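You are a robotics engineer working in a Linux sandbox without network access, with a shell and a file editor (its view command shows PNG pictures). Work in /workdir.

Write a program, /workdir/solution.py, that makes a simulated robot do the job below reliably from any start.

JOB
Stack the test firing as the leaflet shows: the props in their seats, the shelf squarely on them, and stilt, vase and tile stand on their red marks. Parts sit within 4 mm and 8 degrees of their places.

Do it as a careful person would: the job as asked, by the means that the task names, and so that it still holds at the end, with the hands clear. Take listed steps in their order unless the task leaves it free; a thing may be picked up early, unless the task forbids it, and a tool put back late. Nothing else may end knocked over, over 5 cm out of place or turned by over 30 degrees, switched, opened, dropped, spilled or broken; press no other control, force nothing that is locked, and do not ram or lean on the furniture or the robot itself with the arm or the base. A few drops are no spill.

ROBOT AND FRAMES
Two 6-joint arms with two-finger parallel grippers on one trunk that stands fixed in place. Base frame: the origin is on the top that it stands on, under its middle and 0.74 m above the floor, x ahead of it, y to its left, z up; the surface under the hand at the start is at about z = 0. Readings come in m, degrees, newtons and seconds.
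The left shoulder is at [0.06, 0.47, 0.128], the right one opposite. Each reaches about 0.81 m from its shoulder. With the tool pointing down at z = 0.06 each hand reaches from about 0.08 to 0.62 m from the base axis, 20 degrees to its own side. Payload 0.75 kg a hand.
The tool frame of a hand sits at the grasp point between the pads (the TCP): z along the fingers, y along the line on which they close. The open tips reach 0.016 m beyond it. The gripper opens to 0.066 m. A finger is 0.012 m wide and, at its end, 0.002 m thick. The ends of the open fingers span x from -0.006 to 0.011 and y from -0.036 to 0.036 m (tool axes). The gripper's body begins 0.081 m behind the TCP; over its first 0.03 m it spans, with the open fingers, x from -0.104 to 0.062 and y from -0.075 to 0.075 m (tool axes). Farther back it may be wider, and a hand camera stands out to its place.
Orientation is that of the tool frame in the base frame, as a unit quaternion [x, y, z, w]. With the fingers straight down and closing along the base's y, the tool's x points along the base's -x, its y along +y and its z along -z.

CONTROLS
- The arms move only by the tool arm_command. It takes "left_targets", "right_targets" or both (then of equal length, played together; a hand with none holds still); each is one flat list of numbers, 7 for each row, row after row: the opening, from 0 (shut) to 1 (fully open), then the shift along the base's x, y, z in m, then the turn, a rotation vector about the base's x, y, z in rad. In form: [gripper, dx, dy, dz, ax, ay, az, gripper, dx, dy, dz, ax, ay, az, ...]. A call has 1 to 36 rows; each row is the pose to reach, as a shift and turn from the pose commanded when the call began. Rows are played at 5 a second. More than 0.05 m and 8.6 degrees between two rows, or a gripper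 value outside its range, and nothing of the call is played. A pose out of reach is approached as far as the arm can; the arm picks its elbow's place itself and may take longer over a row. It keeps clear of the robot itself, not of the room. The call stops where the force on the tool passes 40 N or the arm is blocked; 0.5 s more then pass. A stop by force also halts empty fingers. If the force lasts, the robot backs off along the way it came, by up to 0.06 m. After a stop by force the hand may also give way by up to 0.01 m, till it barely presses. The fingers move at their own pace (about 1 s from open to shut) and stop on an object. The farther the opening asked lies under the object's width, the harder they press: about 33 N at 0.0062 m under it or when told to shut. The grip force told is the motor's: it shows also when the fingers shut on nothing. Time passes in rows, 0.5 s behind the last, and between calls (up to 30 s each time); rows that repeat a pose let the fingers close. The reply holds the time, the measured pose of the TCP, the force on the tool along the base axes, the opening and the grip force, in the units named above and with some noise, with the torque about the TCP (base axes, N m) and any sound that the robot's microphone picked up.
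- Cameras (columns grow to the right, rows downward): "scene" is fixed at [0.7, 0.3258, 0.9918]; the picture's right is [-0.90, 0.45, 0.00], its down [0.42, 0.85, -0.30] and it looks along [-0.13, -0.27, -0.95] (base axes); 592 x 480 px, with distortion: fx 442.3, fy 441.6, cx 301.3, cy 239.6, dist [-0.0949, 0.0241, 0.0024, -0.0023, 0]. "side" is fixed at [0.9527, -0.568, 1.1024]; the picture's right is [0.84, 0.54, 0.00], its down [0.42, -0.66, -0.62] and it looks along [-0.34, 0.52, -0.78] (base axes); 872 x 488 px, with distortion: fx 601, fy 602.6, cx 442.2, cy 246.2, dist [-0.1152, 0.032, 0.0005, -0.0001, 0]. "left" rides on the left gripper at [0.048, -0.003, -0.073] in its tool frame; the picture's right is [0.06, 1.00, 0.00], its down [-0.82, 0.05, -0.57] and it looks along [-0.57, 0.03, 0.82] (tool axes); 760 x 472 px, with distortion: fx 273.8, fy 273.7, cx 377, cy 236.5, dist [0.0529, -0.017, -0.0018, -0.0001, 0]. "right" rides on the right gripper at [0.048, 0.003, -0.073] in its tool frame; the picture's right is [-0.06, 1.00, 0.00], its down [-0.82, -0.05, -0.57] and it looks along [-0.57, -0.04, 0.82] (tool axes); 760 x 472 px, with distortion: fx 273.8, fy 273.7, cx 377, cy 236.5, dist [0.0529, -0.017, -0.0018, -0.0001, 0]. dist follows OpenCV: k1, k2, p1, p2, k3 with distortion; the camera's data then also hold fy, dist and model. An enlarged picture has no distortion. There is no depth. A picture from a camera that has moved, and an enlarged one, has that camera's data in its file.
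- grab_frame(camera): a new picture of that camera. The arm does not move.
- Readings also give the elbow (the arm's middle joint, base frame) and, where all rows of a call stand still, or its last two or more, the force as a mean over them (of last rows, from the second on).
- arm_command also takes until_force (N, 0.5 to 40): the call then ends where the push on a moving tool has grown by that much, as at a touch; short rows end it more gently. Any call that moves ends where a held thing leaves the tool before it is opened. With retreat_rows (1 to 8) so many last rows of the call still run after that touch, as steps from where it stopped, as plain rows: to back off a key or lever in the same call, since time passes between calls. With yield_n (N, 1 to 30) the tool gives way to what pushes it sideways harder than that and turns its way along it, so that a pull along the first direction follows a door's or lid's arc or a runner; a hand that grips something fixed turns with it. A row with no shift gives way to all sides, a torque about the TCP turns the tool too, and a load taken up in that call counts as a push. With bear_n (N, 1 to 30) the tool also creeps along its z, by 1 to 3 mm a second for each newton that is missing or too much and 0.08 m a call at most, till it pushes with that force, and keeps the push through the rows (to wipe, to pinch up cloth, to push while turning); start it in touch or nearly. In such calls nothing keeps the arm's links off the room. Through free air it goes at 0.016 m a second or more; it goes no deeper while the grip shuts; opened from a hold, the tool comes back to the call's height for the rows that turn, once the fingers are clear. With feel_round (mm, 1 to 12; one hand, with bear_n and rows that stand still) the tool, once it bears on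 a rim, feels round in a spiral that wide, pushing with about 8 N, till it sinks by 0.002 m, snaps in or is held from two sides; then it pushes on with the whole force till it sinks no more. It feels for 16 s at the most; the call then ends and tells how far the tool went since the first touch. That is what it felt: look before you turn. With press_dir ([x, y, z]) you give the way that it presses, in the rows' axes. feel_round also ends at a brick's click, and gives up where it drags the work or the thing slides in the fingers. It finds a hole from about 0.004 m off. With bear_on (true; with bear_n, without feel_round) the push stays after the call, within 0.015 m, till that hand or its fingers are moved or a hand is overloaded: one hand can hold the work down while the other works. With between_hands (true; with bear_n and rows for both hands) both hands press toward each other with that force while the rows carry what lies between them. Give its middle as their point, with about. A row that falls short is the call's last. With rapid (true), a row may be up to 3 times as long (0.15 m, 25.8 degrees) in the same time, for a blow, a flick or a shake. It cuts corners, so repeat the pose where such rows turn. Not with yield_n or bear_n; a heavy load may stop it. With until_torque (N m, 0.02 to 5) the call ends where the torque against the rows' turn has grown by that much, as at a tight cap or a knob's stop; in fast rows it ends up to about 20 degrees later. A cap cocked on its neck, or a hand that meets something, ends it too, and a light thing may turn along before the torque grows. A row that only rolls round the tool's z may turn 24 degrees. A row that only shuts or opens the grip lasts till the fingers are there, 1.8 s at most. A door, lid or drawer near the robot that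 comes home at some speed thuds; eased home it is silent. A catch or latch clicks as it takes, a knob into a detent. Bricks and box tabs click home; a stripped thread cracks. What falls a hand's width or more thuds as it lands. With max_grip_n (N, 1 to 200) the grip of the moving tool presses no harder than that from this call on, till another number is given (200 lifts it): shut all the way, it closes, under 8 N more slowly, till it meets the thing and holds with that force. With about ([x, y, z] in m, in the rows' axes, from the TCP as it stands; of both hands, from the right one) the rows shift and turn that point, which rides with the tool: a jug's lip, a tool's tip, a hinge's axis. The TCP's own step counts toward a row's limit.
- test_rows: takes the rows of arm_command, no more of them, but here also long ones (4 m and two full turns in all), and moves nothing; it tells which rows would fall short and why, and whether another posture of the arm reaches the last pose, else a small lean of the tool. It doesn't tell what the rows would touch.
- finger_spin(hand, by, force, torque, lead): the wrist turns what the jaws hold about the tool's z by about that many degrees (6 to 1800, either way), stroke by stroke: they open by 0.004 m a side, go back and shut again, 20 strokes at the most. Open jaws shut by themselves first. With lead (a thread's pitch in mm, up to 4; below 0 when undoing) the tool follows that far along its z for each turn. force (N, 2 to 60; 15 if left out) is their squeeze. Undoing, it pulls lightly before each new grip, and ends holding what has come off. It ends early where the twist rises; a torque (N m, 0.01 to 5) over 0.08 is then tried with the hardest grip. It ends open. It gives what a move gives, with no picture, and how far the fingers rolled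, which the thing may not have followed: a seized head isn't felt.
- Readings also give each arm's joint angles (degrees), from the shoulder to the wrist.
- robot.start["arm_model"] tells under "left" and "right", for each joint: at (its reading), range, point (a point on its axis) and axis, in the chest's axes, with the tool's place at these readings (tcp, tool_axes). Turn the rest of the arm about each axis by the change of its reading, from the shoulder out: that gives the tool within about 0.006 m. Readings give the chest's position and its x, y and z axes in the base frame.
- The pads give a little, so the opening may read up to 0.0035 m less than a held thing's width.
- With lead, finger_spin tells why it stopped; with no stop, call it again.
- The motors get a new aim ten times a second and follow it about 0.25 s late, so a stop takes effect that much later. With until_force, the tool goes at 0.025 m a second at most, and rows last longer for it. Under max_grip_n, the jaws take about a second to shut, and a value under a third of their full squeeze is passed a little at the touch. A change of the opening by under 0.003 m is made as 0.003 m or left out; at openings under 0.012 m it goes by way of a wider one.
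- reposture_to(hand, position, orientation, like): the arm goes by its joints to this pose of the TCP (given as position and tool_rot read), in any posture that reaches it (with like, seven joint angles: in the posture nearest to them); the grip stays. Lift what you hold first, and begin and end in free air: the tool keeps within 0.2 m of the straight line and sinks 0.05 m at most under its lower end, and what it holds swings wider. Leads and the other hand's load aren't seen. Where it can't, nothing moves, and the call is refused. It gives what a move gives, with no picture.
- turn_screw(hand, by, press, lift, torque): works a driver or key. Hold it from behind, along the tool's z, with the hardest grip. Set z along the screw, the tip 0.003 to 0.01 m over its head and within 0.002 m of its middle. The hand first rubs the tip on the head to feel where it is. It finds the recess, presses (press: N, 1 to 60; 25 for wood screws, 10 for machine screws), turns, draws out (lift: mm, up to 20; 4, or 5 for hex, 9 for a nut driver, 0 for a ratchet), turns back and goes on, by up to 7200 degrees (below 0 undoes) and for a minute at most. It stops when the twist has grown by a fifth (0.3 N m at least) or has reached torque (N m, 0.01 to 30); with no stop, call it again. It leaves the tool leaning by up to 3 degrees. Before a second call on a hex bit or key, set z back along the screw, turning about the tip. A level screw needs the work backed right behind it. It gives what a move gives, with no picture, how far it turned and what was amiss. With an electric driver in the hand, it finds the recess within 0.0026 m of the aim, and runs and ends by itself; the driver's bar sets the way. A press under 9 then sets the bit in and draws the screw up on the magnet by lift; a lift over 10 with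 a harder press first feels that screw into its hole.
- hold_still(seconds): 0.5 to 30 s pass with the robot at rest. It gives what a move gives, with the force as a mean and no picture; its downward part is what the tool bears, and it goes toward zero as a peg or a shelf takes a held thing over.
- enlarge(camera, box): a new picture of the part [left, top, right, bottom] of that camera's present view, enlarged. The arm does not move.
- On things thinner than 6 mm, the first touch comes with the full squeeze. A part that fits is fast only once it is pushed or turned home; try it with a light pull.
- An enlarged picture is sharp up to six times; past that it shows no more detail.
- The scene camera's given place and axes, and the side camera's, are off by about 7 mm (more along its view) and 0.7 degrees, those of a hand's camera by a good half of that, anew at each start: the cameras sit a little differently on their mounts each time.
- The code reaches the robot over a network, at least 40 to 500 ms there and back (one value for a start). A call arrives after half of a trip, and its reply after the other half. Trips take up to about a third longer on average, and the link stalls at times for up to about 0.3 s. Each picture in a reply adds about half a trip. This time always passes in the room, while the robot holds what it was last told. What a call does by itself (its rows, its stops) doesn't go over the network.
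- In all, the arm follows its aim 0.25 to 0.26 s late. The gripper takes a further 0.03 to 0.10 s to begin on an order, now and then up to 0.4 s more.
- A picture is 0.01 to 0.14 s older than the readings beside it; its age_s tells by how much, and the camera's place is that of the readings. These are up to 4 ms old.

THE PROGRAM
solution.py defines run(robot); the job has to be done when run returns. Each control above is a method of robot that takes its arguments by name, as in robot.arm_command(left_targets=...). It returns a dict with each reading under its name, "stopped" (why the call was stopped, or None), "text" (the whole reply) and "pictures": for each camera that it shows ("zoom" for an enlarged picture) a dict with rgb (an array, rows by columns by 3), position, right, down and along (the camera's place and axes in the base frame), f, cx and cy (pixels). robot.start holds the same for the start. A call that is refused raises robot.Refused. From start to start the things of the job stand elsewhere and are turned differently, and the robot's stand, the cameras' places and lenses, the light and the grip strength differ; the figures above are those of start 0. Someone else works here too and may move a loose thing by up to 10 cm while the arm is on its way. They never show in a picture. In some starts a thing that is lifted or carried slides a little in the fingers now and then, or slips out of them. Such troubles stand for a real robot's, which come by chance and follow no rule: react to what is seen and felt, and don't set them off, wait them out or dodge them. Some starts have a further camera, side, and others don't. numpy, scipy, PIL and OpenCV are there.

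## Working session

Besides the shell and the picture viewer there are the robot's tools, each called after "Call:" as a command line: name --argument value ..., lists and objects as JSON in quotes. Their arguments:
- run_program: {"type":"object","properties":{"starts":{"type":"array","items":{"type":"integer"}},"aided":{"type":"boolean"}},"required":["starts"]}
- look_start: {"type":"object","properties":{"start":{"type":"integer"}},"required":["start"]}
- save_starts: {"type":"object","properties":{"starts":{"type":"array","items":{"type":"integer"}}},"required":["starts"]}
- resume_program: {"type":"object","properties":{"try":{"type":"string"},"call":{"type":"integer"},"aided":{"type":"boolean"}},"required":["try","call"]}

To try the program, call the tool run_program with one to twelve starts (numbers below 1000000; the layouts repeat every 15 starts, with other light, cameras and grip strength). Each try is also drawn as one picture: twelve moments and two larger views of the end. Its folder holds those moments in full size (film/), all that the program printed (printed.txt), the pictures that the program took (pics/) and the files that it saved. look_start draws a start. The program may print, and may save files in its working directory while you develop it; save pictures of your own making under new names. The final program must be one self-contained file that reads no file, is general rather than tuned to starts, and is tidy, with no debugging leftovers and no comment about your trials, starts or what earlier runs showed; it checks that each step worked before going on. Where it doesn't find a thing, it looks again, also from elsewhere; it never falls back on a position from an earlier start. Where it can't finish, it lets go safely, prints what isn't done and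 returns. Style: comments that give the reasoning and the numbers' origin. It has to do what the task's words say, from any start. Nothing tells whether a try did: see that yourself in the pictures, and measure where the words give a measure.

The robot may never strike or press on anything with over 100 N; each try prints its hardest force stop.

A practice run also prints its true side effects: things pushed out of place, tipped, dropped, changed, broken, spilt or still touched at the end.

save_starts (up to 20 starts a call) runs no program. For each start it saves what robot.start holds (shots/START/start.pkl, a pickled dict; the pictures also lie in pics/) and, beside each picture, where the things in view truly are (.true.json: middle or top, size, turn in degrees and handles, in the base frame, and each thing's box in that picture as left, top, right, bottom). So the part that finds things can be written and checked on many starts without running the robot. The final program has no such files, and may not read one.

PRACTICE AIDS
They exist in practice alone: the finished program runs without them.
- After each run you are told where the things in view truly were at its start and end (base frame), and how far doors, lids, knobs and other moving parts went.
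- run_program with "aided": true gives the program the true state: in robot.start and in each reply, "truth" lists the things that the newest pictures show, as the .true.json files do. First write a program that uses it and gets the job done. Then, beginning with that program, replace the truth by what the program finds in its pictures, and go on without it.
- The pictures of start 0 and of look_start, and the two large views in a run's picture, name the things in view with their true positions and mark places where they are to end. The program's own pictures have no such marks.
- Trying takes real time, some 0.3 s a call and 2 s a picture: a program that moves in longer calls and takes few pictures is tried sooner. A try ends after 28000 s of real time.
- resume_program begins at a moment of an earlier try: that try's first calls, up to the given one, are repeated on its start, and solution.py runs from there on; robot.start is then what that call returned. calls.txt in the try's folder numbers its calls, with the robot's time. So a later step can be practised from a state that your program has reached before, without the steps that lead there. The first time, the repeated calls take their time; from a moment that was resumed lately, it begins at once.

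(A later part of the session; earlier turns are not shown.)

```bash
cd /workdir; cat src/b_shapes.py src/d_arm.py
```

```text
# ---------------------------------------------------------------------------
# Shapes. Sizes are in mm, measured in enlarged pictures of the parts. Each
# shape has its origin in the middle of its foot.
# ---------------------------------------------------------------------------
# Typical RGB of each surface. Only its change across an edge and its tint against
# the rest of the picture are used, so the light and a colour cast matter little.
PAINTS = dict(
    table=(205, 170, 120), board=(108, 83, 61), wood=(190, 155, 100),
    slab=(222, 205, 162), slab_side=(165, 148, 115), band=(55, 48, 42),
    seat=(175, 155, 118), red=(135, 58, 36), wash=(228, 218, 200),
    clay=(205, 168, 116), clay_side=(174, 133, 85), hole=(60, 42, 28),
    stilt=(222, 210, 188), stilt_side=(175, 160, 135), pink=(198, 122, 119),
    pink_inside=(108, 49, 52), yellow=(210, 170, 62), brick=(165, 83, 44),
    slot=(60, 22, 13), green=(112, 152, 94), blue=(95, 112, 152),
    paper=(205, 198, 185), black=(25, 22, 20))
PAINT_NAMES = list(PAINTS)
# The paints, the same in deep shade, and last of all the room beyond the table.
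COLOURS = np.r_[[*PAINTS.values()], 0.45 * np.array([*PAINTS.values()]), [(140, 130, 115)]]
MARK_WIDTH = 1.6 * MM


def circle(r, x=0, y=0, n=32):
    a = np.arange(n) * 2 * np.pi / n
    return np.c_[x + r * np.cos(a), y + r * np.sin(a)]


def oblong(half_x, half_y, x=0, y=0, cut=0):
    """An anticlockwise outline, with its corners cut off if asked."""
    if cut:
        half = [(half_x, half_y - cut), (half_x - cut, half_y),
                (cut - half_x, half_y), (-half_x, half_y - cut)]
    else:
        half = [(half_x, half_y), (-half_x, half_y)]
    return np.r_[np.array(half), -np.array(half)] + (x, y)


def at_height(outline, z):
    return np.c_[outline, np.full(len(outline), z)]


class Shape:
    """Painted triangles and red lines to see it by, and solids to keep clear of.

    `period` is the turn about the vertical after which it looks the same; a
    round shape has 0.
    """

    def __init__(self, period=360):
        self.period = period * DEG
        self.points, self.faces, self.paints, self.lifts = [], [], [], []
        self.marks, self.solids = np.zeros((0, 2, 3)), np.zeros((0, 7))

    def _add(self, points, faces, paints, lift=0.0):
        self.faces += list(np.add(faces, len(self.points)))
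        self.points += list(points * MM)
        self.paints += [PAINT_NAMES.index(paint) for paint in paints]
        self.lifts += [lift] * len(faces)
        return self

    def loft(self, rings, paints):
        """A body through (outline, z) rings. Paints run from the foot to the top,
        and a body that closes on itself has no top."""
        n = len(rings[0][0])
        fan = np.array([(0, i, i + 1) for i in range(1, n - 1)])
        band = np.array([face for i in range(n) for j in [(i + 1) % n]
                         for face in ((i, j, j + n), (i, j + n, i + n))])
        parts = [(band + k * n, paints[k]) for k in range(len(rings) - 1)]
        if len(paints) == len(rings):
            parts += [(fan[:, ::-1], paints[0]), (fan + (len(rings) - 1) * n, paints[-1])]
        return self._add(np.vstack([at_height(*ring) for ring in rings]),
                         np.vstack([faces for faces, _ in parts]),
                         [paint for faces, paint in parts for _ in faces])

    def lathe(self, profile, paints, x=0, y=0, n=32):
        return self.loft([(circle(r, x, y, n), z) for r, z in profile], paints)

    def block(self, half_x, half_y, low, high, side, top, x=0, y=0):
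        outline = oblong(half_x, half_y, x, y)
        self.solid(low, high, half_x, half_y, x=x, y=y)
        return self.loft([(outline, low), (outline, high)], [side, top])

    def opening(self, outline, z, paint):
        """A recess, drawn as a dark patch that shows through the top face."""
        fan = [(0, i, i + 1) for i in range(1, len(outline) - 1)]
        return self._add(at_height(outline, z), fan, [paint] * len(fan), lift=4.5 * MM)

    def mark(self, outline, z):
        line = at_height(outline, z) * MM
        self.marks = np.r_[self.marks, np.stack([line, np.roll(line, -1, 0)], 1)]
        return self

    def solid(self, low, high, half_x=0, half_y=0, r=0, x=0, y=0):
        """An upright box grown sideways by r; without the box, a cylinder."""
        row = np.array([[x, y, (low + high) / 2, half_x, half_y, (high - low) / 2, r]])
        self.solids = np.r_[self.solids, row * MM]
        return self

    def done(self):
        self.points, self.faces = np.array(self.points), np.array(self.faces)
        self.paints, self.lifts = np.array(self.paints), np.array(self.lifts)
        a, b, c = self.points[self.faces].transpose(1, 0, 2)
        self.normals = np.cross(b - a, c - a)
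        sides = {}
        for k, face in enumerate(self.faces.tolist()):
            for i, j in zip(face, face[1:] + face[:1]):
                sides.setdefault((min(i, j), max(i, j)), []).append(k)
        self.edges = np.array(list(sides))
        self.sides = np.array([(s[0], s[-1]) for s in sides.values()])
        self.low, self.high = self.points.min(0), self.points.max(0)
        self.middle = (self.low + self.high) / 2
        self.radius = norm(self.points - self.middle).max()
        return self

    def skin(self):
        """Points some 7 mm apart all over the surface, the corners among them."""
        points = [self.points]
        for corners in self.points[self.faces]:
            n = int(norm(corners - np.roll(corners, 1, 0)).max() / (5 * MM)) + 1
            i, j = np.triu_indices(n + 1)
            points.append(np.c_[i, j - i, n - j] / n @ corners)
        points = np.vstack(points)
        return points[np.unique(np.round(points / (7 * MM)), axis=0, return_index=True)[1]]


def board_shape():
    shape = Shape().block(138.8, 338.9, 0, 12, "table", "board")
    shape.block(12.8, 49.5, 12, 25.7, "wood", "wood", x=-85, y=-180)  # the tiles' rack
    for y in (180, 290):  # the shelf's rests
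        shape.block(47.5, 6, 12, 42, "wood", "wood", x=-62.5, y=y)
    return shape.done()


def slab_shape():
    outline = oblong(80.2, 100.1, cut=15)
    shape = Shape().loft([(outline, z) for z in (0, 5, 17.7, 30)],
                         ["slab_side", "band", "slab_side", "slab"])
    for x, y, _ in SEATS:
        shape.opening(circle(13.5, x, y), 30, "seat")
    return shape.mark(circle(24, *STILT_MARK[:2], n=48), 30).solid(0, 30, 62, 82, 18).done()


def shelf_shape():
    outline = oblong(62, 82)
    shape = Shape().loft([(outline, 0), (outline, 10)], ["clay", "wash"]).solid(0, 10, 13, 12)
    for side in (-1, 1):
        shape.opening(oblong(12.9, 12.9, 0, 25 * side, cut=1.5), 10, "hole")
        shape.solid(0, 10, 24.5, 82, x=37.5 * side).solid(0, 10, 13, 22, y=60 * side)
    shape.mark(circle(21, *VASE_MARK[:2], n=48), 10)
    return shape.mark(oblong(15, 40, *STAND_MARK[:2]), 10).done()


def stilt_shape():
    shape = Shape(120).lathe([(21, 0), (21, 9.3), (12, 9.3), (12, 0), (21, 0)],
                             ["stilt_side", "stilt"] * 2)
    for x, y in -circle(16, n=3):
        shape.lathe([(3.3, 9.3), (1.4, 14)], ["stilt_side", "stilt"], x, y, n=12)
    return shape.solid(0, 9.3, r=21.3).solid(9.3, 14, r=18).done()


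def stand_shape():
    shape = Shape(180).block(12.9, 37, 0, 18, "brick", "brick")
    for x, y, _ in SLOTS.values():
        shape.opening(oblong(3.95, 13.4, x, y), 17.3, "slot")
    return shape.done()


def tile_shape(glaze):
    outline = oblong(3.5, 13)
    shape = Shape(180).loft([(outline, z) for z in (0, 20.7, 50)], ["clay_side", glaze, glaze])
    return shape.solid(0, 50, 3.5, 13).done()


def finger_shape(side):
    """In tool axes, from the inner edge of the tip. The wedge has a bulge at its root."""
    sections = [(-81, -24, 19, 8, 27), (-58, -24, 26, 7.3, 27), (-44, -23, 25.5, 6, 27),
                (-39, -21.7, 18.8, 5.4, 26.5), (16, -1.8, 8.2, -0.1, 1.55)]
    rings = [(oblong((x1 - x0) / 2, (y1 - y0) / 2, (x1 + x0) / 2, side * (y1 + y0) / 2), z)
             for z, x0, x1, y0, y1 in sections]
    return Shape().loft(rings, ["black"] * 5).done()


# Where each part's foot belongs on the thing that bears it, as the leaflet shows.
STILT_MARK, BOWL_REST = (18, 0, 30), (0, 0, 14)
SEATS = [(-47, 0, 26), (42, -62, 26), (42, 62, 26)]
SHELF_REST = (0, 0, 90)
VASE_MARK, STAND_MARK = (-37, 0, 10), (40, 0, 10)
SLOTS = {"blue tile": (0, -18, 5), "green tile": (0, 18, 5)}
# The height of each top that a part may stand on, and the places on the board.
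TOPS = {"board": 12, "slab": 30, "shelf": 10, "table": 0}
SLAB_PLACE = np.array([-20, 0, 12])
RACK_SLOTS, SHELF_STORE = [(-85, -210, 17), (-85, -150, 17)], (-55, 235, 42)
# A tile that falls back askew has one corner on its slot's floor, and leans on the rim.
JAMS = [pose((0, 0, 3.5 * MM), turn((lean * DEG, 0, 0))) for lean in (-16, 16)]
# Shifts from its store that leave the shelf well borne by both rests.
SHELF_PLAY = list(itertools.product((0, -20, -40, 20), (0, -16, 16), [0]))

SHAPES = {
    "table": Shape().block(365, 700, -20, 0, "table", "table", x=265).done(),
    "board": board_shape(),
    "slab": slab_shape(),
    "shelf": shelf_shape(),
    "stilt": stilt_shape(),
    "stand": stand_shape(),
    "blue tile": tile_shape("blue"),
    "green tile": tile_shape("green"),
    "prop": Shape(0).lathe([(11.4, 0), (12.5, 1.1), (12.5, 62.9), (11.4, 64)],
                           ["clay_side"] * 2 + ["clay"] * 2)
                    .opening(circle(5, n=20), 64, "hole").opening(circle(5, n=20)[::-1], 0, "hole")
                    .solid(0, 64, r=12.8).done(),
    "bowl": Shape(0).lathe([(22.9, 0), (26, 4.2), (28.1, 13.7), (28.3, 25), (28.5, 36),
                            (25, 36), (25, 13), (18, 4)], ["pink"] * 5 + ["pink_inside"] * 3)
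                    .solid(0, 36, r=28.5).done(),
    "vase": Shape(0).lathe([(17.6, 0), (23.9, 8.3), (26.3, 21.6), (23.4, 37.6), (12.2, 54.6),
                            (11, 62.9), (14, 70)], ["yellow"] * 7)
                    .opening(circle(9, n=20), 70, "hole")
                    .solid(0, 38, r=26.3).solid(38, 48, r=22).solid(48, 70, r=15).done(),
    # The leaflet's sheet, in axes along its slant, from the middle of its foot edge.
    "leaflet": Shape().block(151.5, 210, -2, 0, "paper", "paper", x=-151.5).done(),
}
FINGERS = {side: finger_shape(side) for side in (-1, 1)}
LEAFLET_SLANT = rot_y(61 * DEG)
# The ways in which a part may lie once it has fallen over: its lean, and its turn about its
# own axis. From the first way a hand can stand it up. The vase lies on its shoulder.
FALLEN = {"prop": [(90, 0)], "vase": [(100, 0)], "stand": [(90, 90), (90, 0), (180, 0)],
          **dict.fromkeys(("bowl", "stilt"), [(90, 0), (180, 0)]),
          **dict.fromkeys(SLOTS, [(90, 0), (90, 90)])}
# The paints that differ only by the light, as they show when their part lies on its side.
RELIT = {"clay": "clay_side", "clay_side": "clay", "stilt_side": "stilt"}
RELIT_PAINTS = np.array([PAINT_NAMES.index(RELIT.get(paint, paint)) for paint in PAINTS])


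def lying(name):
    """The poses of a part that lies with its middle over the origin."""
    shape = SHAPES[name]
    return [pose((*-(R @ shape.middle)[:2], -(shape.points @ R[2]).min()), R)
            for lean, spin in FALLEN.get(name, []) for R in [rot_y(lean * DEG) @ rot_z(spin * DEG)]]


class Thing:
    """A shape at a pose. Its doubt holds it near that pose in a fit; None fixes it."""

    def __init__(self, name, T, doubt=None, shape=None, rides=False):
        self.name, self.T, self.doubt, self.rides = name, T, doubt, rides
        self.shape = shape or SHAPES[name]
        # Of the last look: its edge points in view, and the share of them that matched.
        self.points, self.share = 0, 0.0

    @property
    def in_sight(self):
        return self.points >= 20 and self.share >= 0.45

    @property
    def evidence(self):
        """Its matched points beyond the half that a wrong pose may match as well."""
        return self.points * (self.share - 0.5)

    @property
    def gone(self):
        return self.points >= 30 and self.share < 0.25

    @property
    def upright(self):
        return lean_of(self.T) < 3 * DEG

    @property
    def fallen(self):
        return lean_of(self.T) > 45 * DEG

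    @property
    def on_its_side(self):
        return abs(self.T[2, 2]) < np.cos(45 * DEG)

    @property
    def looks_round(self):
        """A stilt's small tips tell its turn only while they point up."""
        return not self.shape.period or self.name == "stilt" and self.fallen

    @property
    def p(self):
        return self.T[:3, 3]

    @property
    def middle(self):
        return apply(self.T, self.shape.middle)

    @property
    def paints(self):
        """The paint of each face. The light comes from above, so a part on its side has that
        lit, and a tile that lies on the dark board has its edges in shade."""
        shape = self.shape
        if self.name in ("prop", "stilt") and self.on_its_side:
            return RELIT_PAINTS[shape.paints]
        if (self.name not in SLOTS or not self.fallen
                or abs(apply(self.T, shape.points)[:, 2].min() - TOPS["board"] * MM) > 6 * MM):
            return shape.paints
        sides = shape.normals @ self.T[2, :3] < 0.5 * norm(shape.normals)
        return shape.paints + len(PAINTS) * sides

    def moved_to(self, T):
        return Thing(self.name, T, self.doubt, self.shape, self.rides)

    def distances(self, points):
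        """How far each point lies outside the solids (below 0 inside)."""
        solids = self.shape.solids[:, None]
        beyond = np.abs(apply(inv(self.T), points) - solids[..., :3]) - solids[..., 3:6]
        x, y, z = beyond.transpose(2, 0, 1)
        aside = box_distance(x, y) - solids[..., 6]
        return box_distance(aside, z).min(0)


def box_distance(a, b):
    """The distance from a corner, given how far a point lies beyond its two sides."""
    return np.hypot(np.maximum(a, 0), np.maximum(b, 0)) + np.minimum(np.maximum(a, b), 0)


def clearance(points, radii, things, enough=30 * MM):
    """The least gap between some balls and the things, up to `enough`."""
    radii = np.broadcast_to(radii, len(points))
    for thing in things:
        near = norm(points - thing.middle) - radii < thing.shape.radius + max(enough, 0)
        if near.any():
            enough = min(enough, (thing.distances(points[near]) - radii[near]).min())
    return enough


# ---------------------------------------------------------------------------
# The arms. Link sizes and ranges are those of robot.start["arm_model"].
# ---------------------------------------------------------------------------
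UPPER_ARM, FOREARM, HAND_LENGTH = np.hypot(0.3, 0.06), 0.3, 0.1998
ELBOW_BEND = np.arctan2(0.06, 0.3)
FULL_REACH = UPPER_ARM + FOREARM
FULL_OPENING = 66 * MM
# Elbow and wrist keep 16 and 18 degrees off their straight postures, where the robot
# would not take an aim as given. Plans stay in these limits, and moves within 6 degrees.
JOINT_LOW = np.array([-170, -100, 27.3, -130, 18, -168]) * DEG
JOINT_HIGH = np.array([170, 68, 170, 130, 122, 168]) * DEG
# Half the width of each joint's friction band, measured by slow reversals.
FRICTION = np.array([0.32, 0.68, 0.43, 0.09, 0.07, 0.23]) * DEG
# How far a joint ends from where this model expects it.
SCATTER = np.array([0.1, 0.15, 0.2, 0.15, 0.2, 0.17]) * DEG
# Sag of each joint for a metre of level lever to the elbow, wrist and hand.
SAG = np.array([[0, 0, 0], [0.8, 0.6, 1.0], [0, 0.6, 1.0],
                [0, 0, 5], [0, 0, 4], [0, 0, 0]]) * DEG
HAND_WEIGHT_AT = np.array([-0.015, 0, -0.1])


class Arm:
    """Moves one arm so that its readings, not its aims, follow a path."""

    def __init__(self, robot, name):
        self.robot, self.name = robot, name
        self.side = 1 if name == "right" else -1
        self.shoulder = np.add(robot.start["chest position"],
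                               robot.start["arm_model"][name]["point"][1])
        self.read(robot.start)
        self.opening = 1.0
        # For each joint: the sag beyond the model, and the friction band.
        self.give = np.c_[np.zeros(6), FRICTION]
        self.give_cov = np.array([np.diag([(0.2 * DEG) ** 2, (0.15 * f) ** 2]) for f in FRICTION])
        self.aimed = self.forward(self.resting_aim(self.q))

    def frames(self, q):
        """The tool's pose, and each joint's place and axis."""
        waist = rot_z(self.side * q[0])
        fore = waist @ rot_y(q[1] + q[2])
        rolled = fore @ rot_z(self.side * q[3])
        R = rolled @ rot_y(q[4]) @ rot_z(self.side * q[5])
        elbow = self.shoulder + UPPER_ARM * waist @ rot_y(q[1] + ELBOW_BEND)[:, 2]
        wrist = elbow + FOREARM * fore[:, 2]
        places = np.array([self.shoulder, self.shoulder, elbow, wrist, wrist, wrist])
        axes = np.array([self.side * UP, waist[:, 1], waist[:, 1],
                         self.side * fore[:, 2], rolled[:, 1], self.side * R[:, 2]])
        return pose(wrist + HAND_LENGTH * R[:, 2], R), places, axes

    def forward(self, q):
        return self.frames(q)[0]

    def to_wrist(self, T):
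        return T[:3, 3] - HAND_LENGTH * T[:3, 2] - self.shoulder

    def inverse(self, T):
        """The joints, elbow up, that come nearest to a pose."""
        x, y, z = self.to_wrist(T)
        span = min(np.sqrt(x * x + y * y + z * z), FULL_REACH - 1e-6)
        lift = np.arccos((UPPER_ARM ** 2 + span ** 2 - FOREARM ** 2) / (2 * UPPER_ARM * span))
        fold = np.arccos((span ** 2 - UPPER_ARM ** 2 - FOREARM ** 2) / (2 * UPPER_ARM * FOREARM))
        waist, upper = np.arctan2(y, x), np.arctan2(np.hypot(x, y), z) - lift
        M = (rot_z(waist) @ rot_y(upper + fold)).T @ T[:3, :3]
        return np.array([self.side * waist, upper - ELBOW_BEND, fold + ELBOW_BEND,
                         self.side * np.arctan2(M[1, 2], M[0, 2]), np.arccos(M[2, 2]),
                         self.side * np.arctan2(M[2, 1], -M[2, 0])])

    def read(self, reply):
        R = Rotation.from_quat(reply[self.name + "_tool_rot"]).as_matrix()
        self.told = pose(reply[self.name + "_position"], R)
        self.width = reply[self.name + "_grip_width"]

    @property
    def q(self):
        return self.inverse(self.told)

    def sag(self, q):
        T, places, axes = self.frames(q)
        weights = np.array([places[2], places[3], apply(T, HAND_WEIGHT_AT)])
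        moments = np.cross(weights - places[:, None], -UP)
        return ((moments * axes[:, None]).sum(2) * SAG).sum(1)

    def resting_aim(self, q):
        """The aim that holds the joints at q with no strain on their friction."""
        return q - self.sag(q) - self.give[:, 0]

    def play(self, aims):
        """Send tool poses as rows: 36 a call, each under 50 mm and 8.6 degrees."""
        steps = [(a, step_between(a, b)) for a, b in zip([self.aimed, *aims], aims)]
        aims = [nudged(a, step * (k + 1) / n) for a, step in steps
                for n in [int(max(norm(step[:3]) / (48 * MM), norm(step[3:]) / (8.4 * DEG))) + 1]
                for k in range(n)]
        for first in range(0, len(aims), 36):
            batch = aims[first:first + 36]
            rows = [[self.opening, *step_between(self.aimed, T)] for T in batch]
            try:
                reply = self.robot.arm_command(**{self.name + "_targets": np.ravel(rows).tolist()})
            except self.robot.Refused as refusal:
                raise Trouble(f"the {self.name} arm refused a move: {refusal}") from refusal
            self.read(reply)
            self.aimed = batch[-1]
            if reply["stopped"]:
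                self.settle_aim()
                raise Trouble(f"the {self.name} arm stopped: {reply['stopped']}")

    def follow(self, legs, free=True):
        """Follow legs of joint readings, one a row. `free` says that nothing is touched.

        A joint moves only once its aim leads by the friction band. Two more rows
        at the end let it catch up.
        """
        ends = np.array([leg[-1] for leg in legs])
        if np.maximum(JOINT_LOW - ends, ends - JOINT_HIGH).max() > 6 * DEG:
            raise Trouble(f"the {self.name} arm cannot reach so far")
        start, aims = self.q, []
        travel = np.abs(legs[-1][-1] - start).max()
        for leg in legs:
            lead, start = np.clip((leg[-1] - start) / SCATTER, -1, 1), leg[-1]
            aims += [self.forward(self.resting_aim(q) + lead * self.give[:, 1]) for q in leg]
        self.play(aims + [aims[-1]] * 2)
        if norm(self.told[:3, 3] - self.forward(start)[:3, 3]) > 18 * MM:
            self.settle_aim()
            raise Trouble(f"something held the {self.name} arm back")
        # The miss at the end tells sag and friction, by a Kalman step for each joint.
        # One of over three deviations is more likely a touch, and counts as three.
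        miss = self.q - start
        self.give_cov[:, 0, 0] += (0.04 * DEG + 0.003 * travel) ** 2
        for j in np.flatnonzero((np.abs(lead) > 0.9) & free):
            row = np.array([1, -lead[j]])
            spread = np.sqrt(row @ self.give_cov[j] @ row + SCATTER[j] ** 2)
            gain = self.give_cov[j] @ row / spread ** 2
            self.give[j] += gain * np.clip(miss[j], -3 * spread, 3 * spread)
            self.give_cov[j] -= np.outer(gain, row @ self.give_cov[j])

    def press(self, by):
        """Lower the aim from where it is, so that the joints keep their strain."""
        self.play([shifted(self.aimed, -by * UP)] * 3)

    def sink_till_touch(self):
        """Go straight down till the tool trails by more than friction accounts for."""
        top = self.told[2, 3]
        for drop in np.arange(4, 200, 4) * MM:
            self.press(4 * MM)
            if drop - (top - self.told[2, 3]) > 14 * MM:
                return

    def set_fingers(self, width):
        """Open or shut to a width; five rows are the second that this takes."""
        self.opening = float(np.clip(width / FULL_OPENING, 0, 1))
        self.play([self.aimed] * 5)

    def settle_aim(self):
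        """Make the aim known exactly, where the arm is: rows only tell its change."""
        self.aimed = self.forward(self.resting_aim(self.q))
        self.give_cov[:, 0, 0] += (0.2 * DEG) ** 2
        try:
            self.read(self.robot.reposture_to(
                hand=self.name, position=self.aimed[:3, 3].tolist(),
                orientation=Rotation.from_matrix(self.aimed[:3, :3]).as_quat().tolist()))
        except self.robot.Refused:
            self.give_cov[:, 0, 0] += (1 * DEG) ** 2


def eased(count):
    """Fractions of a move, row by row, that start and end gently."""
    return (1 - np.cos(np.pi * np.arange(1, count + 1) / count)) / 2


def hand_axes(heading, tilt):
    """Fingers closing level, tilted from straight down to point along heading."""
    return rot_z(heading) @ rot_y(np.pi - tilt)
```

```bash
cd /workdir; cat src/g_scene.py
```

```text
# ---------------------------------------------------------------------------
# The bench: where everything stands, found in the scene camera's pictures.
# ---------------------------------------------------------------------------
# Tall things come first, since they may hide a bit of the low ones.
PARTS = ["vase", "prop", "prop", "prop", "shelf", "bowl",
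         "green tile", "blue tile", "stand", "stilt"]
SCENE_DOUBT = doubt(7, 10, 0.7, 0.7)  # of the camera's given place, as the task tells
FOUND, ROUGHLY_FOUND = doubt(8, 0.05, 0.05, 12), doubt(30, 0.05, 0.05, 8)
FOUND_LYING, ASKEW = doubt(8, 1, 6, 12), doubt(4, 4, 10, 10)
# The shelf may lie on hidden things, but is large enough to show its own height and slant.
SHELF_ASKEW = doubt(20, 40, 15, 12)
# The parts that are sought on their sides. A stilt falls flat, and shows its ring either way up.
TOPPLING = set(FALLEN) - {"stilt"}
# Enlarged views are this wide: one for finding parts, one for setting them.
WIDE_VIEW, CLOSE_VIEW = 0.42, 0.25


def at(bearer, place):
    return bearer.T @ pose(np.array(place) * MM)


def shows(view, point):
    point = apply(inv(view.camera), point)
    return point[2] > 0 and view.picture.holds(view.picture.pixels(point), 4)


def convincing(part):
    """The rank of a fit: among those that match well enough, more edges count."""
    return part.share >= FAIR_MATCH, part.evidence


def cells(top, size):
    """Poses on a top, in a grid of about that size."""
    lines = [np.linspace(low, high, 2 * int(np.ceil((high - low) / size)) + 1)[1::2]
             for low, high in zip(top.shape.low[:2], top.shape.high[:2])]
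    return [top.T @ pose((x, y, TOPS[top.name] * MM)) for x, y in itertools.product(*lines)]


def candidates(name, poses, ground, view_of, size, blur, signed=True):
    """Where a shape's outline shows within a cell's size of the poses, the likeliest first."""
    found = []
    for T in poses:
        guess = Thing(name, T)
        view = view_of(guess.middle)
        if view:
            scale = view.picture.f[0] / norm(guess.middle - view.camera[:3, 3])
            shrink = int(np.clip(blur * scale, 1, 4))
            edges = Edges(view, view.camera, [ground, guess], [guess], 3 * shrink)
            found += [(score, slid(view.picture, view.camera, guess, shift)) for score, shift
                      in edges.best_shifts(view.camera, 0.72 * size * scale, shrink, 2, signed)]
    distinct = []
    for _, T in sorted(found, key=lambda pair: -pair[0])[:80]:
        if all(norm(T[:3, 3] - other[:3, 3]) > 6 * MM for other in distinct):
            distinct.append(T)
    return distinct


class Bench:
    def __init__(self, robot):
        self.robot, self.things = robot, [Thing("table", pose())]
        self.camera, self.whole, self.zooms = None, None, []
        self.doubtful = set()  # the names of parts that have slipped, or have misled a hand

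    def named(self, *names):
        return [thing for thing in self.things if thing.name in names]

    def besides(self, thing):
        return [other for other in self.things if other is not thing]

    @property
    def watched(self):
        """The things whose shapes and places are known well enough to steer by."""
        return self.named("board", "slab", *PARTS)

    @property
    def missing(self):
        present = collections.Counter(thing.name for thing in self.things)
        return list((collections.Counter(PARTS) - present).elements())

    def covered(self, thing):
        """Whether a standing part has another one right over it."""
        above = thing.middle + np.outer(np.arange(5, 80, 5) * MM, UP)
        others = [other for other in self.besides(thing) if not other.rides]
        return thing.name in PARTS and not thing.rides and clearance(above, 0, others, 0) < 0

    def sites(self, name, *bearers):
        """Where a part may sit on or in something, rather than stand on a top."""
        places = {"prop": [("slab", seat) for seat in SEATS],
                  "bowl": [("stilt", BOWL_REST)],
                  "shelf": [("board", SHELF_STORE), ("slab", SHELF_REST)]}.get(name, [])
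        if name in SLOTS:
            places = [("board", slot) for slot in RACK_SLOTS]
            places += [("stand", slot) for slot in SLOTS.values()]
        return [at(thing, place) for bearer, place in places for thing in self.named(bearer)
                if bearer in bearers or not bearers]

    def depth_at(self, T, part):
        """How deep a part at a pose is sunk into what bears it."""
        line = T[:3, 3] + np.outer(np.arange(0.5, 20) * MM, UP)
        return MM * sum(clearance(point[None], 0, self.besides(part)) < 0 for point in line)

    def spots_for(self, part, *tops):
        """Where a part can be put down for a while; tiles and shelf have their own places."""
        spots = []
        if part.name in ("shelf", *SLOTS):
            others = [other for other in self.named("leaflet", *PARTS) if other is not part]
            shifts = SHELF_PLAY if part.name == "shelf" else [(0, 0, 0)]
            spots = [T for site in self.sites(part.name, "board") for shift in shifts
                     for T in [site @ pose(np.array(shift) * MM)]
                     if clearance(apply(T, part.shape.skin), 0, others) > 3 * MM]
            if not part.fallen:
                return spots
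        reach = norm(part.shape.points[:, :2]).max()
        return spots + free_spots(reach, self.named(*tops), self.besides(part))

    # -- Views --------------------------------------------------------------
    def whole_view(self, point):
        view = View(self.whole, self.camera, FIXED)
        return view if shows(view, point) else None

    def box_round(self, point, width):
        point, size = apply(inv(self.camera), point), self.whole.size
        box = np.minimum(size / size[0] * width * self.whole.f[0] / point[2], size).astype(int)
        corner = np.clip(self.whole.pixels(point) - box / 2, 0, size - box).astype(int)
        return np.r_[corner, corner + box]

    def enlarged(self, box, cov):
        reply = self.robot.enlarge(camera="scene", box=box.tolist())
        return View(Picture(reply["pictures"]["zoom"]), self.camera, cov)

    def wide_view(self, point):
        """An enlarged view with the point well inside; one of this survey, if it will do."""
        if not self.whole_view(point):
            return None
        box = self.box_round(point, WIDE_VIEW)
        for other, view in self.zooms:
            if (np.abs(other - box)[:2] < 0.3 * (box[2:] - box[:2])).all():
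                return view
        self.zooms.append((box, self.enlarged(box, FIXED)))
        return self.zooms[-1][1]

    def close_view(self, point):
        return self.enlarged(self.box_round(point, CLOSE_VIEW), doubt(0.5, 0.01, 0.001, 0.001))

    # -- Finding ------------------------------------------------------------
    def survey(self):
        """Check each thing at its place, and search for those that are not there."""
        self.whole = Picture(self.robot.grab_frame(camera="scene")["pictures"]["scene"])
        self.zooms = []
        if not self.named("slab"):
            self.find_kiln()
        self.find_leaflet()
        # A part that fell may now hide another, so it is sought before the rest are checked.
        for name in self.missing:
            self.search(name, self.wide_view)
        for part in self.confirm():
            if self.doubtful or not part.upright:  # what fell may have knocked it
                self.doubtful.add(part.name)
            if not self.admit(self.best_of(part.name, [part.T], self.wide_view), CLEAR_MATCH):
                self.search(part.name, self.wide_view)

    def confirm(self):
        """Fit the parts that show at their places; take the others off the list."""
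        parts = [part for part in self.named(*PARTS) if not (part.rides or self.covered(part))]
        stack = at(self.named("slab")[0], (0, 0, 70))[:3, 3]
        stacked = [part for part in parts if norm(part.p - stack) < 0.1]
        close = stacked and self.close_view(stack)
        views = {part: close if part in stacked else self.wide_view(part.middle) for part in parts}
        fits = {id(view): Fit([view], self.things, self.things[1:3] + parts, NEAR)
                for view in {id(view): view for view in views.values() if view}.values()}
        lost = []
        for part, view in views.items():
            twin = view and fits[id(view)].seen[part]
            if twin and part.name == "stilt":
                twin = by_its_tips(view, self.besides(part), twin)
            if twin and twin.in_sight:
                part.T = twin.T
            elif not twin or twin.points >= 20:
                lost.append(part)
        self.things = [thing for thing in self.things if thing not in lost]
        return lost

    def find_kiln(self):
        """Find the slab by its outline, and the board under it. Their known sizes
        then tell the camera's true height and slant."""
        self.camera, table = self.whole.told, self.things[0]
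        view = View(self.whole, self.camera, FIXED)
        dark = Thing("board", pose(), shape=Shape().block(999, 999, 0, 12, "board", "board").done())
        poses = [spun(shifted(T, SLAB_PLACE[2] * MM * UP), yaw * DEG)
                 for T in cells(table, 0.25) for yaw in range(0, 180, 10)]
        found, fits = candidates("slab", poses, dark, self.whole_view, 0.25, 8 * MM), []
        for T, yaw in itertools.product(found[:3], (0, np.pi)):
            slab = Thing("slab", spun(T, yaw), FOUND)
            slab = Fit([view], [dark, slab], [slab], FAR[2:]).seen[slab]
            board = Thing("board", at(slab, -SLAB_PLACE), FOUND)
            fits.append(Fit([view._replace(cov=SCENE_DOUBT)], [table, board, slab],
                            [board, slab], FAR[2:]))
        fit = max(fits, key=matched, default=None)
        if not fit or fit.share < CLEAR_MATCH:
            raise Trouble("the board with the slab is not in sight")
        self.camera, (_, board, slab) = fit.camera, fit.seen.values()
        views = [self.wide_view(at(board, (0, y, 12))[:3, 3]) for y in (0, -220, 220)]
        fit = Fit([view for view in views if view], [table, board, slab], [board, slab], NEAR)
        self.things += [Thing(thing.name, fit.seen[thing].T) for thing in (board, slab)]

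    def find_leaflet(self):
        """The leaflet is only in the arms' way. It faces the board, within 60 degrees."""
        def best_of(poses):
            return self.best_of("leaflet", poses, self.whole_view, ROUGHLY_FOUND)

        table, board = self.things[:2]
        before = self.named("leaflet")
        self.things = [thing for thing in self.things if thing not in before]
        leaflet = best_of([thing.T for thing in before])
        if leaflet.share < SURE_MATCH:
            poses = [spun(T, yaw * DEG) @ pose(R=LEAFLET_SLANT) for T in cells(table, 0.12)
                     if board.distances(T[None, :3, 3]) > 0 for yaw in range(-60, 61, 6)]
            found = candidates("leaflet", poses, table, self.whole_view, 0.12, 10 * MM)
            leaflet = best_of(found[:5] + [thing.T for thing in before])
        self.things += [Thing("leaflet", leaflet.T)] if leaflet.share >= CLEAR_MATCH else before

    def unease(self, part):
        """What is taken off a part's match where it is sunk into a thing, floats or would tip."""
        at_site = any(norm(part.p - T[:3, 3]) < 6 * MM for T in self.sites(part.name))
        if at_site or part.doubt is SHELF_ASKEW:
            return 0
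        skin = apply(part.T, part.shape.skin)
        gaps = np.min([thing.distances(skin) for thing in self.things], 0)
        off = max(abs(gaps.min()) - 1 * MM, 0)
        feet = (skin[gaps < 4 * MM] - part.middle)[:, :2]
        borne = (feet @ circle(1, n=8).T > -3 * MM).any(0).all()
        return off / (15 * MM) + 0.2 * (not (part.upright or borne))

    def best_of(self, name, poses, view_of, spread=None, second=None):
        """The thing, fitted from the one of the poses that ends in the best match.
        A second view, if there is one, has to bear it out."""
        def vacant(thing):
            return clearance(thing.middle[None], 0, self.named(*PARTS)) > 0

        best = Thing(name, pose())
        if name == "shelf":  # only its marks tell its two ends apart
            poses = [T @ pose(R=rot_z(yaw)) for T in poses for yaw in (0, np.pi)]
        for guess in (Thing(name, T, spread) for T in poses):
            if spread is None:
                guess.doubt = FOUND if guess.upright else FOUND_LYING
            view = vacant(guess) and view_of(guess.middle)
            if view and best.share < PLAIN_MATCH:
                twin = Fit([view], self.things + [guess], [guess], FAR[1:]).seen[guess]
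                if name in PARTS and twin.in_sight:
                    twin = right_way_round(view, self.things, twin)
                if second and twin.in_sight:
                    twin.doubt = ASKEW if guess.doubt is FOUND_LYING else guess.doubt
                    fit = Fit([view, second], self.things + [twin], [twin], FAR[1:])
                    twin = fit.seen[twin]
                    twin.share = fit.share_of_all
                if name in PARTS and convincing(twin) > convincing(best):
                    twin.share -= self.unease(twin)
                    twin.share *= vacant(twin) and has_its_colour(view, self.things, twin)
                # Of the shelf's 350 points, up to 80 fit the leaflet's foot as well.
                if twin.in_sight and (name != "shelf" or twin.points > 120):
                    best = max(best, twin, key=convincing)
        return best

    def admit(self, part, least):
        if part.share >= least:
            self.things.append(Thing(part.name, part.T, STANDING if part.upright else LYING))
        return part.share >= least

    def guesses(self, name, view_of):
        """Batches of poses for a part: its sites; then on each top square, askew or fallen."""
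        def rests_on(top, T):
            foot = np.r_[Thing(name, T).middle[:2], at(top, (0, 0, TOPS[top.name]))[2, 3]]
            return (top.distances([foot - MM * UP]) < 0
                    and clearance((foot + MM * UP)[None], 0, self.named(*TOPS)) > 0)

        turns = [pose(R=rot_z(yaw * DEG)) for yaw in range(0, 360, 15)]
        yield self.sites(name)
        if name in SLOTS:
            yield [T @ jam for T in self.sites(name) for jam in JAMS]
        if name == "shelf":  # nothing keeps it in the middle of its rests or props
            poses = [T @ stance for T in self.sites(name) for stance in turns[:12]]
            yield candidates(name, poses, self.named("board")[0], view_of, 0.1, 3 * MM)[:4]
        stances = [turns[:1], turns[1:round(SHAPES[name].period / (15 * DEG))],
                   [T @ way for T in turns for way in lying(name) if name in TOPPLING]]
        for tops in (self.named("board", "slab", "shelf"), self.named("table")):
            for batch, top in itertools.product(stances, tops):
                poses = [T @ stance for T in cells(top, 0.1) for stance in batch]
                found = candidates(name, poses, top, view_of, 0.1, 1.5 * MM)
                yield [T for T in found if rests_on(top, T)][:8]

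    def search(self, name, view_of, second=None, hints=()):
        """List a part, if it is found. One that gave no trouble is far likelier to stand."""
        best = Thing(name, pose())
        for poses in itertools.chain([hints], self.guesses(name, view_of)):
            found = self.best_of(name, poses, view_of, second=second)
            if found.upright or name in self.doubtful or best.share < FAIR_MATCH:
                best = max(best, found, key=convincing)
            if best.share >= SURE_MATCH:
                break
        if not best.upright:
            self.doubtful.add(name)
        for signed, enough in ((True, PLAIN_MATCH), (False, SURE_MATCH)):
            if name in self.doubtful and view_of == self.wide_view and best.share < enough:
                spread = SHELF_ASKEW if name == "shelf" else None
                askew = self.best_of(name, self.tumbled(name, signed), view_of, spread, second)
                if askew.share > GOOD_MATCH:
                    best = max(best, askew, key=convincing)
        self.admit(best, FAIR_MATCH)

    def tumbled(self, name, signed):
        """Poses at any slant, for a part that leans on something or lies across it."""
        shape, tops = SHAPES[name], self.named(*TOPS)
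        steepest = 135 if name in TOPPLING else 45
        slants = [rot_z(yaw * DEG) @ rot_y(lean * DEG) @ rot_z(spin * DEG)
                  for yaw in range(0, 360, 15) for lean in range(0, steepest + 1, 15)
                  for spin in ((0, 90) if shape.period else (0,))]
        blur = max(1.5 * MM, shape.radius / 30)
        for top in self.named("board", "shelf"):
            poses = [T @ pose(max(25 * MM, shape.radius / 2) * UP, R) @ pose(-shape.middle)
                     for T in cells(top, 0.1) for R in slants]
            found = candidates(name, poses, top, self.wide_view, 0.1, blur, signed)
            for T in found[:30 if top.name == "board" else 12]:
                # A picture tells only the line of sight; the part is where that meets a top.
                way = apply(T, shape.middle) - self.camera[:3, 3]
                line = [shifted(T, way / norm(way) * far * MM) for far in range(-50, 50)]
                yield next((T for T in line if clearance(apply(T, shape.skin), 0, tops) < 0), T)
```

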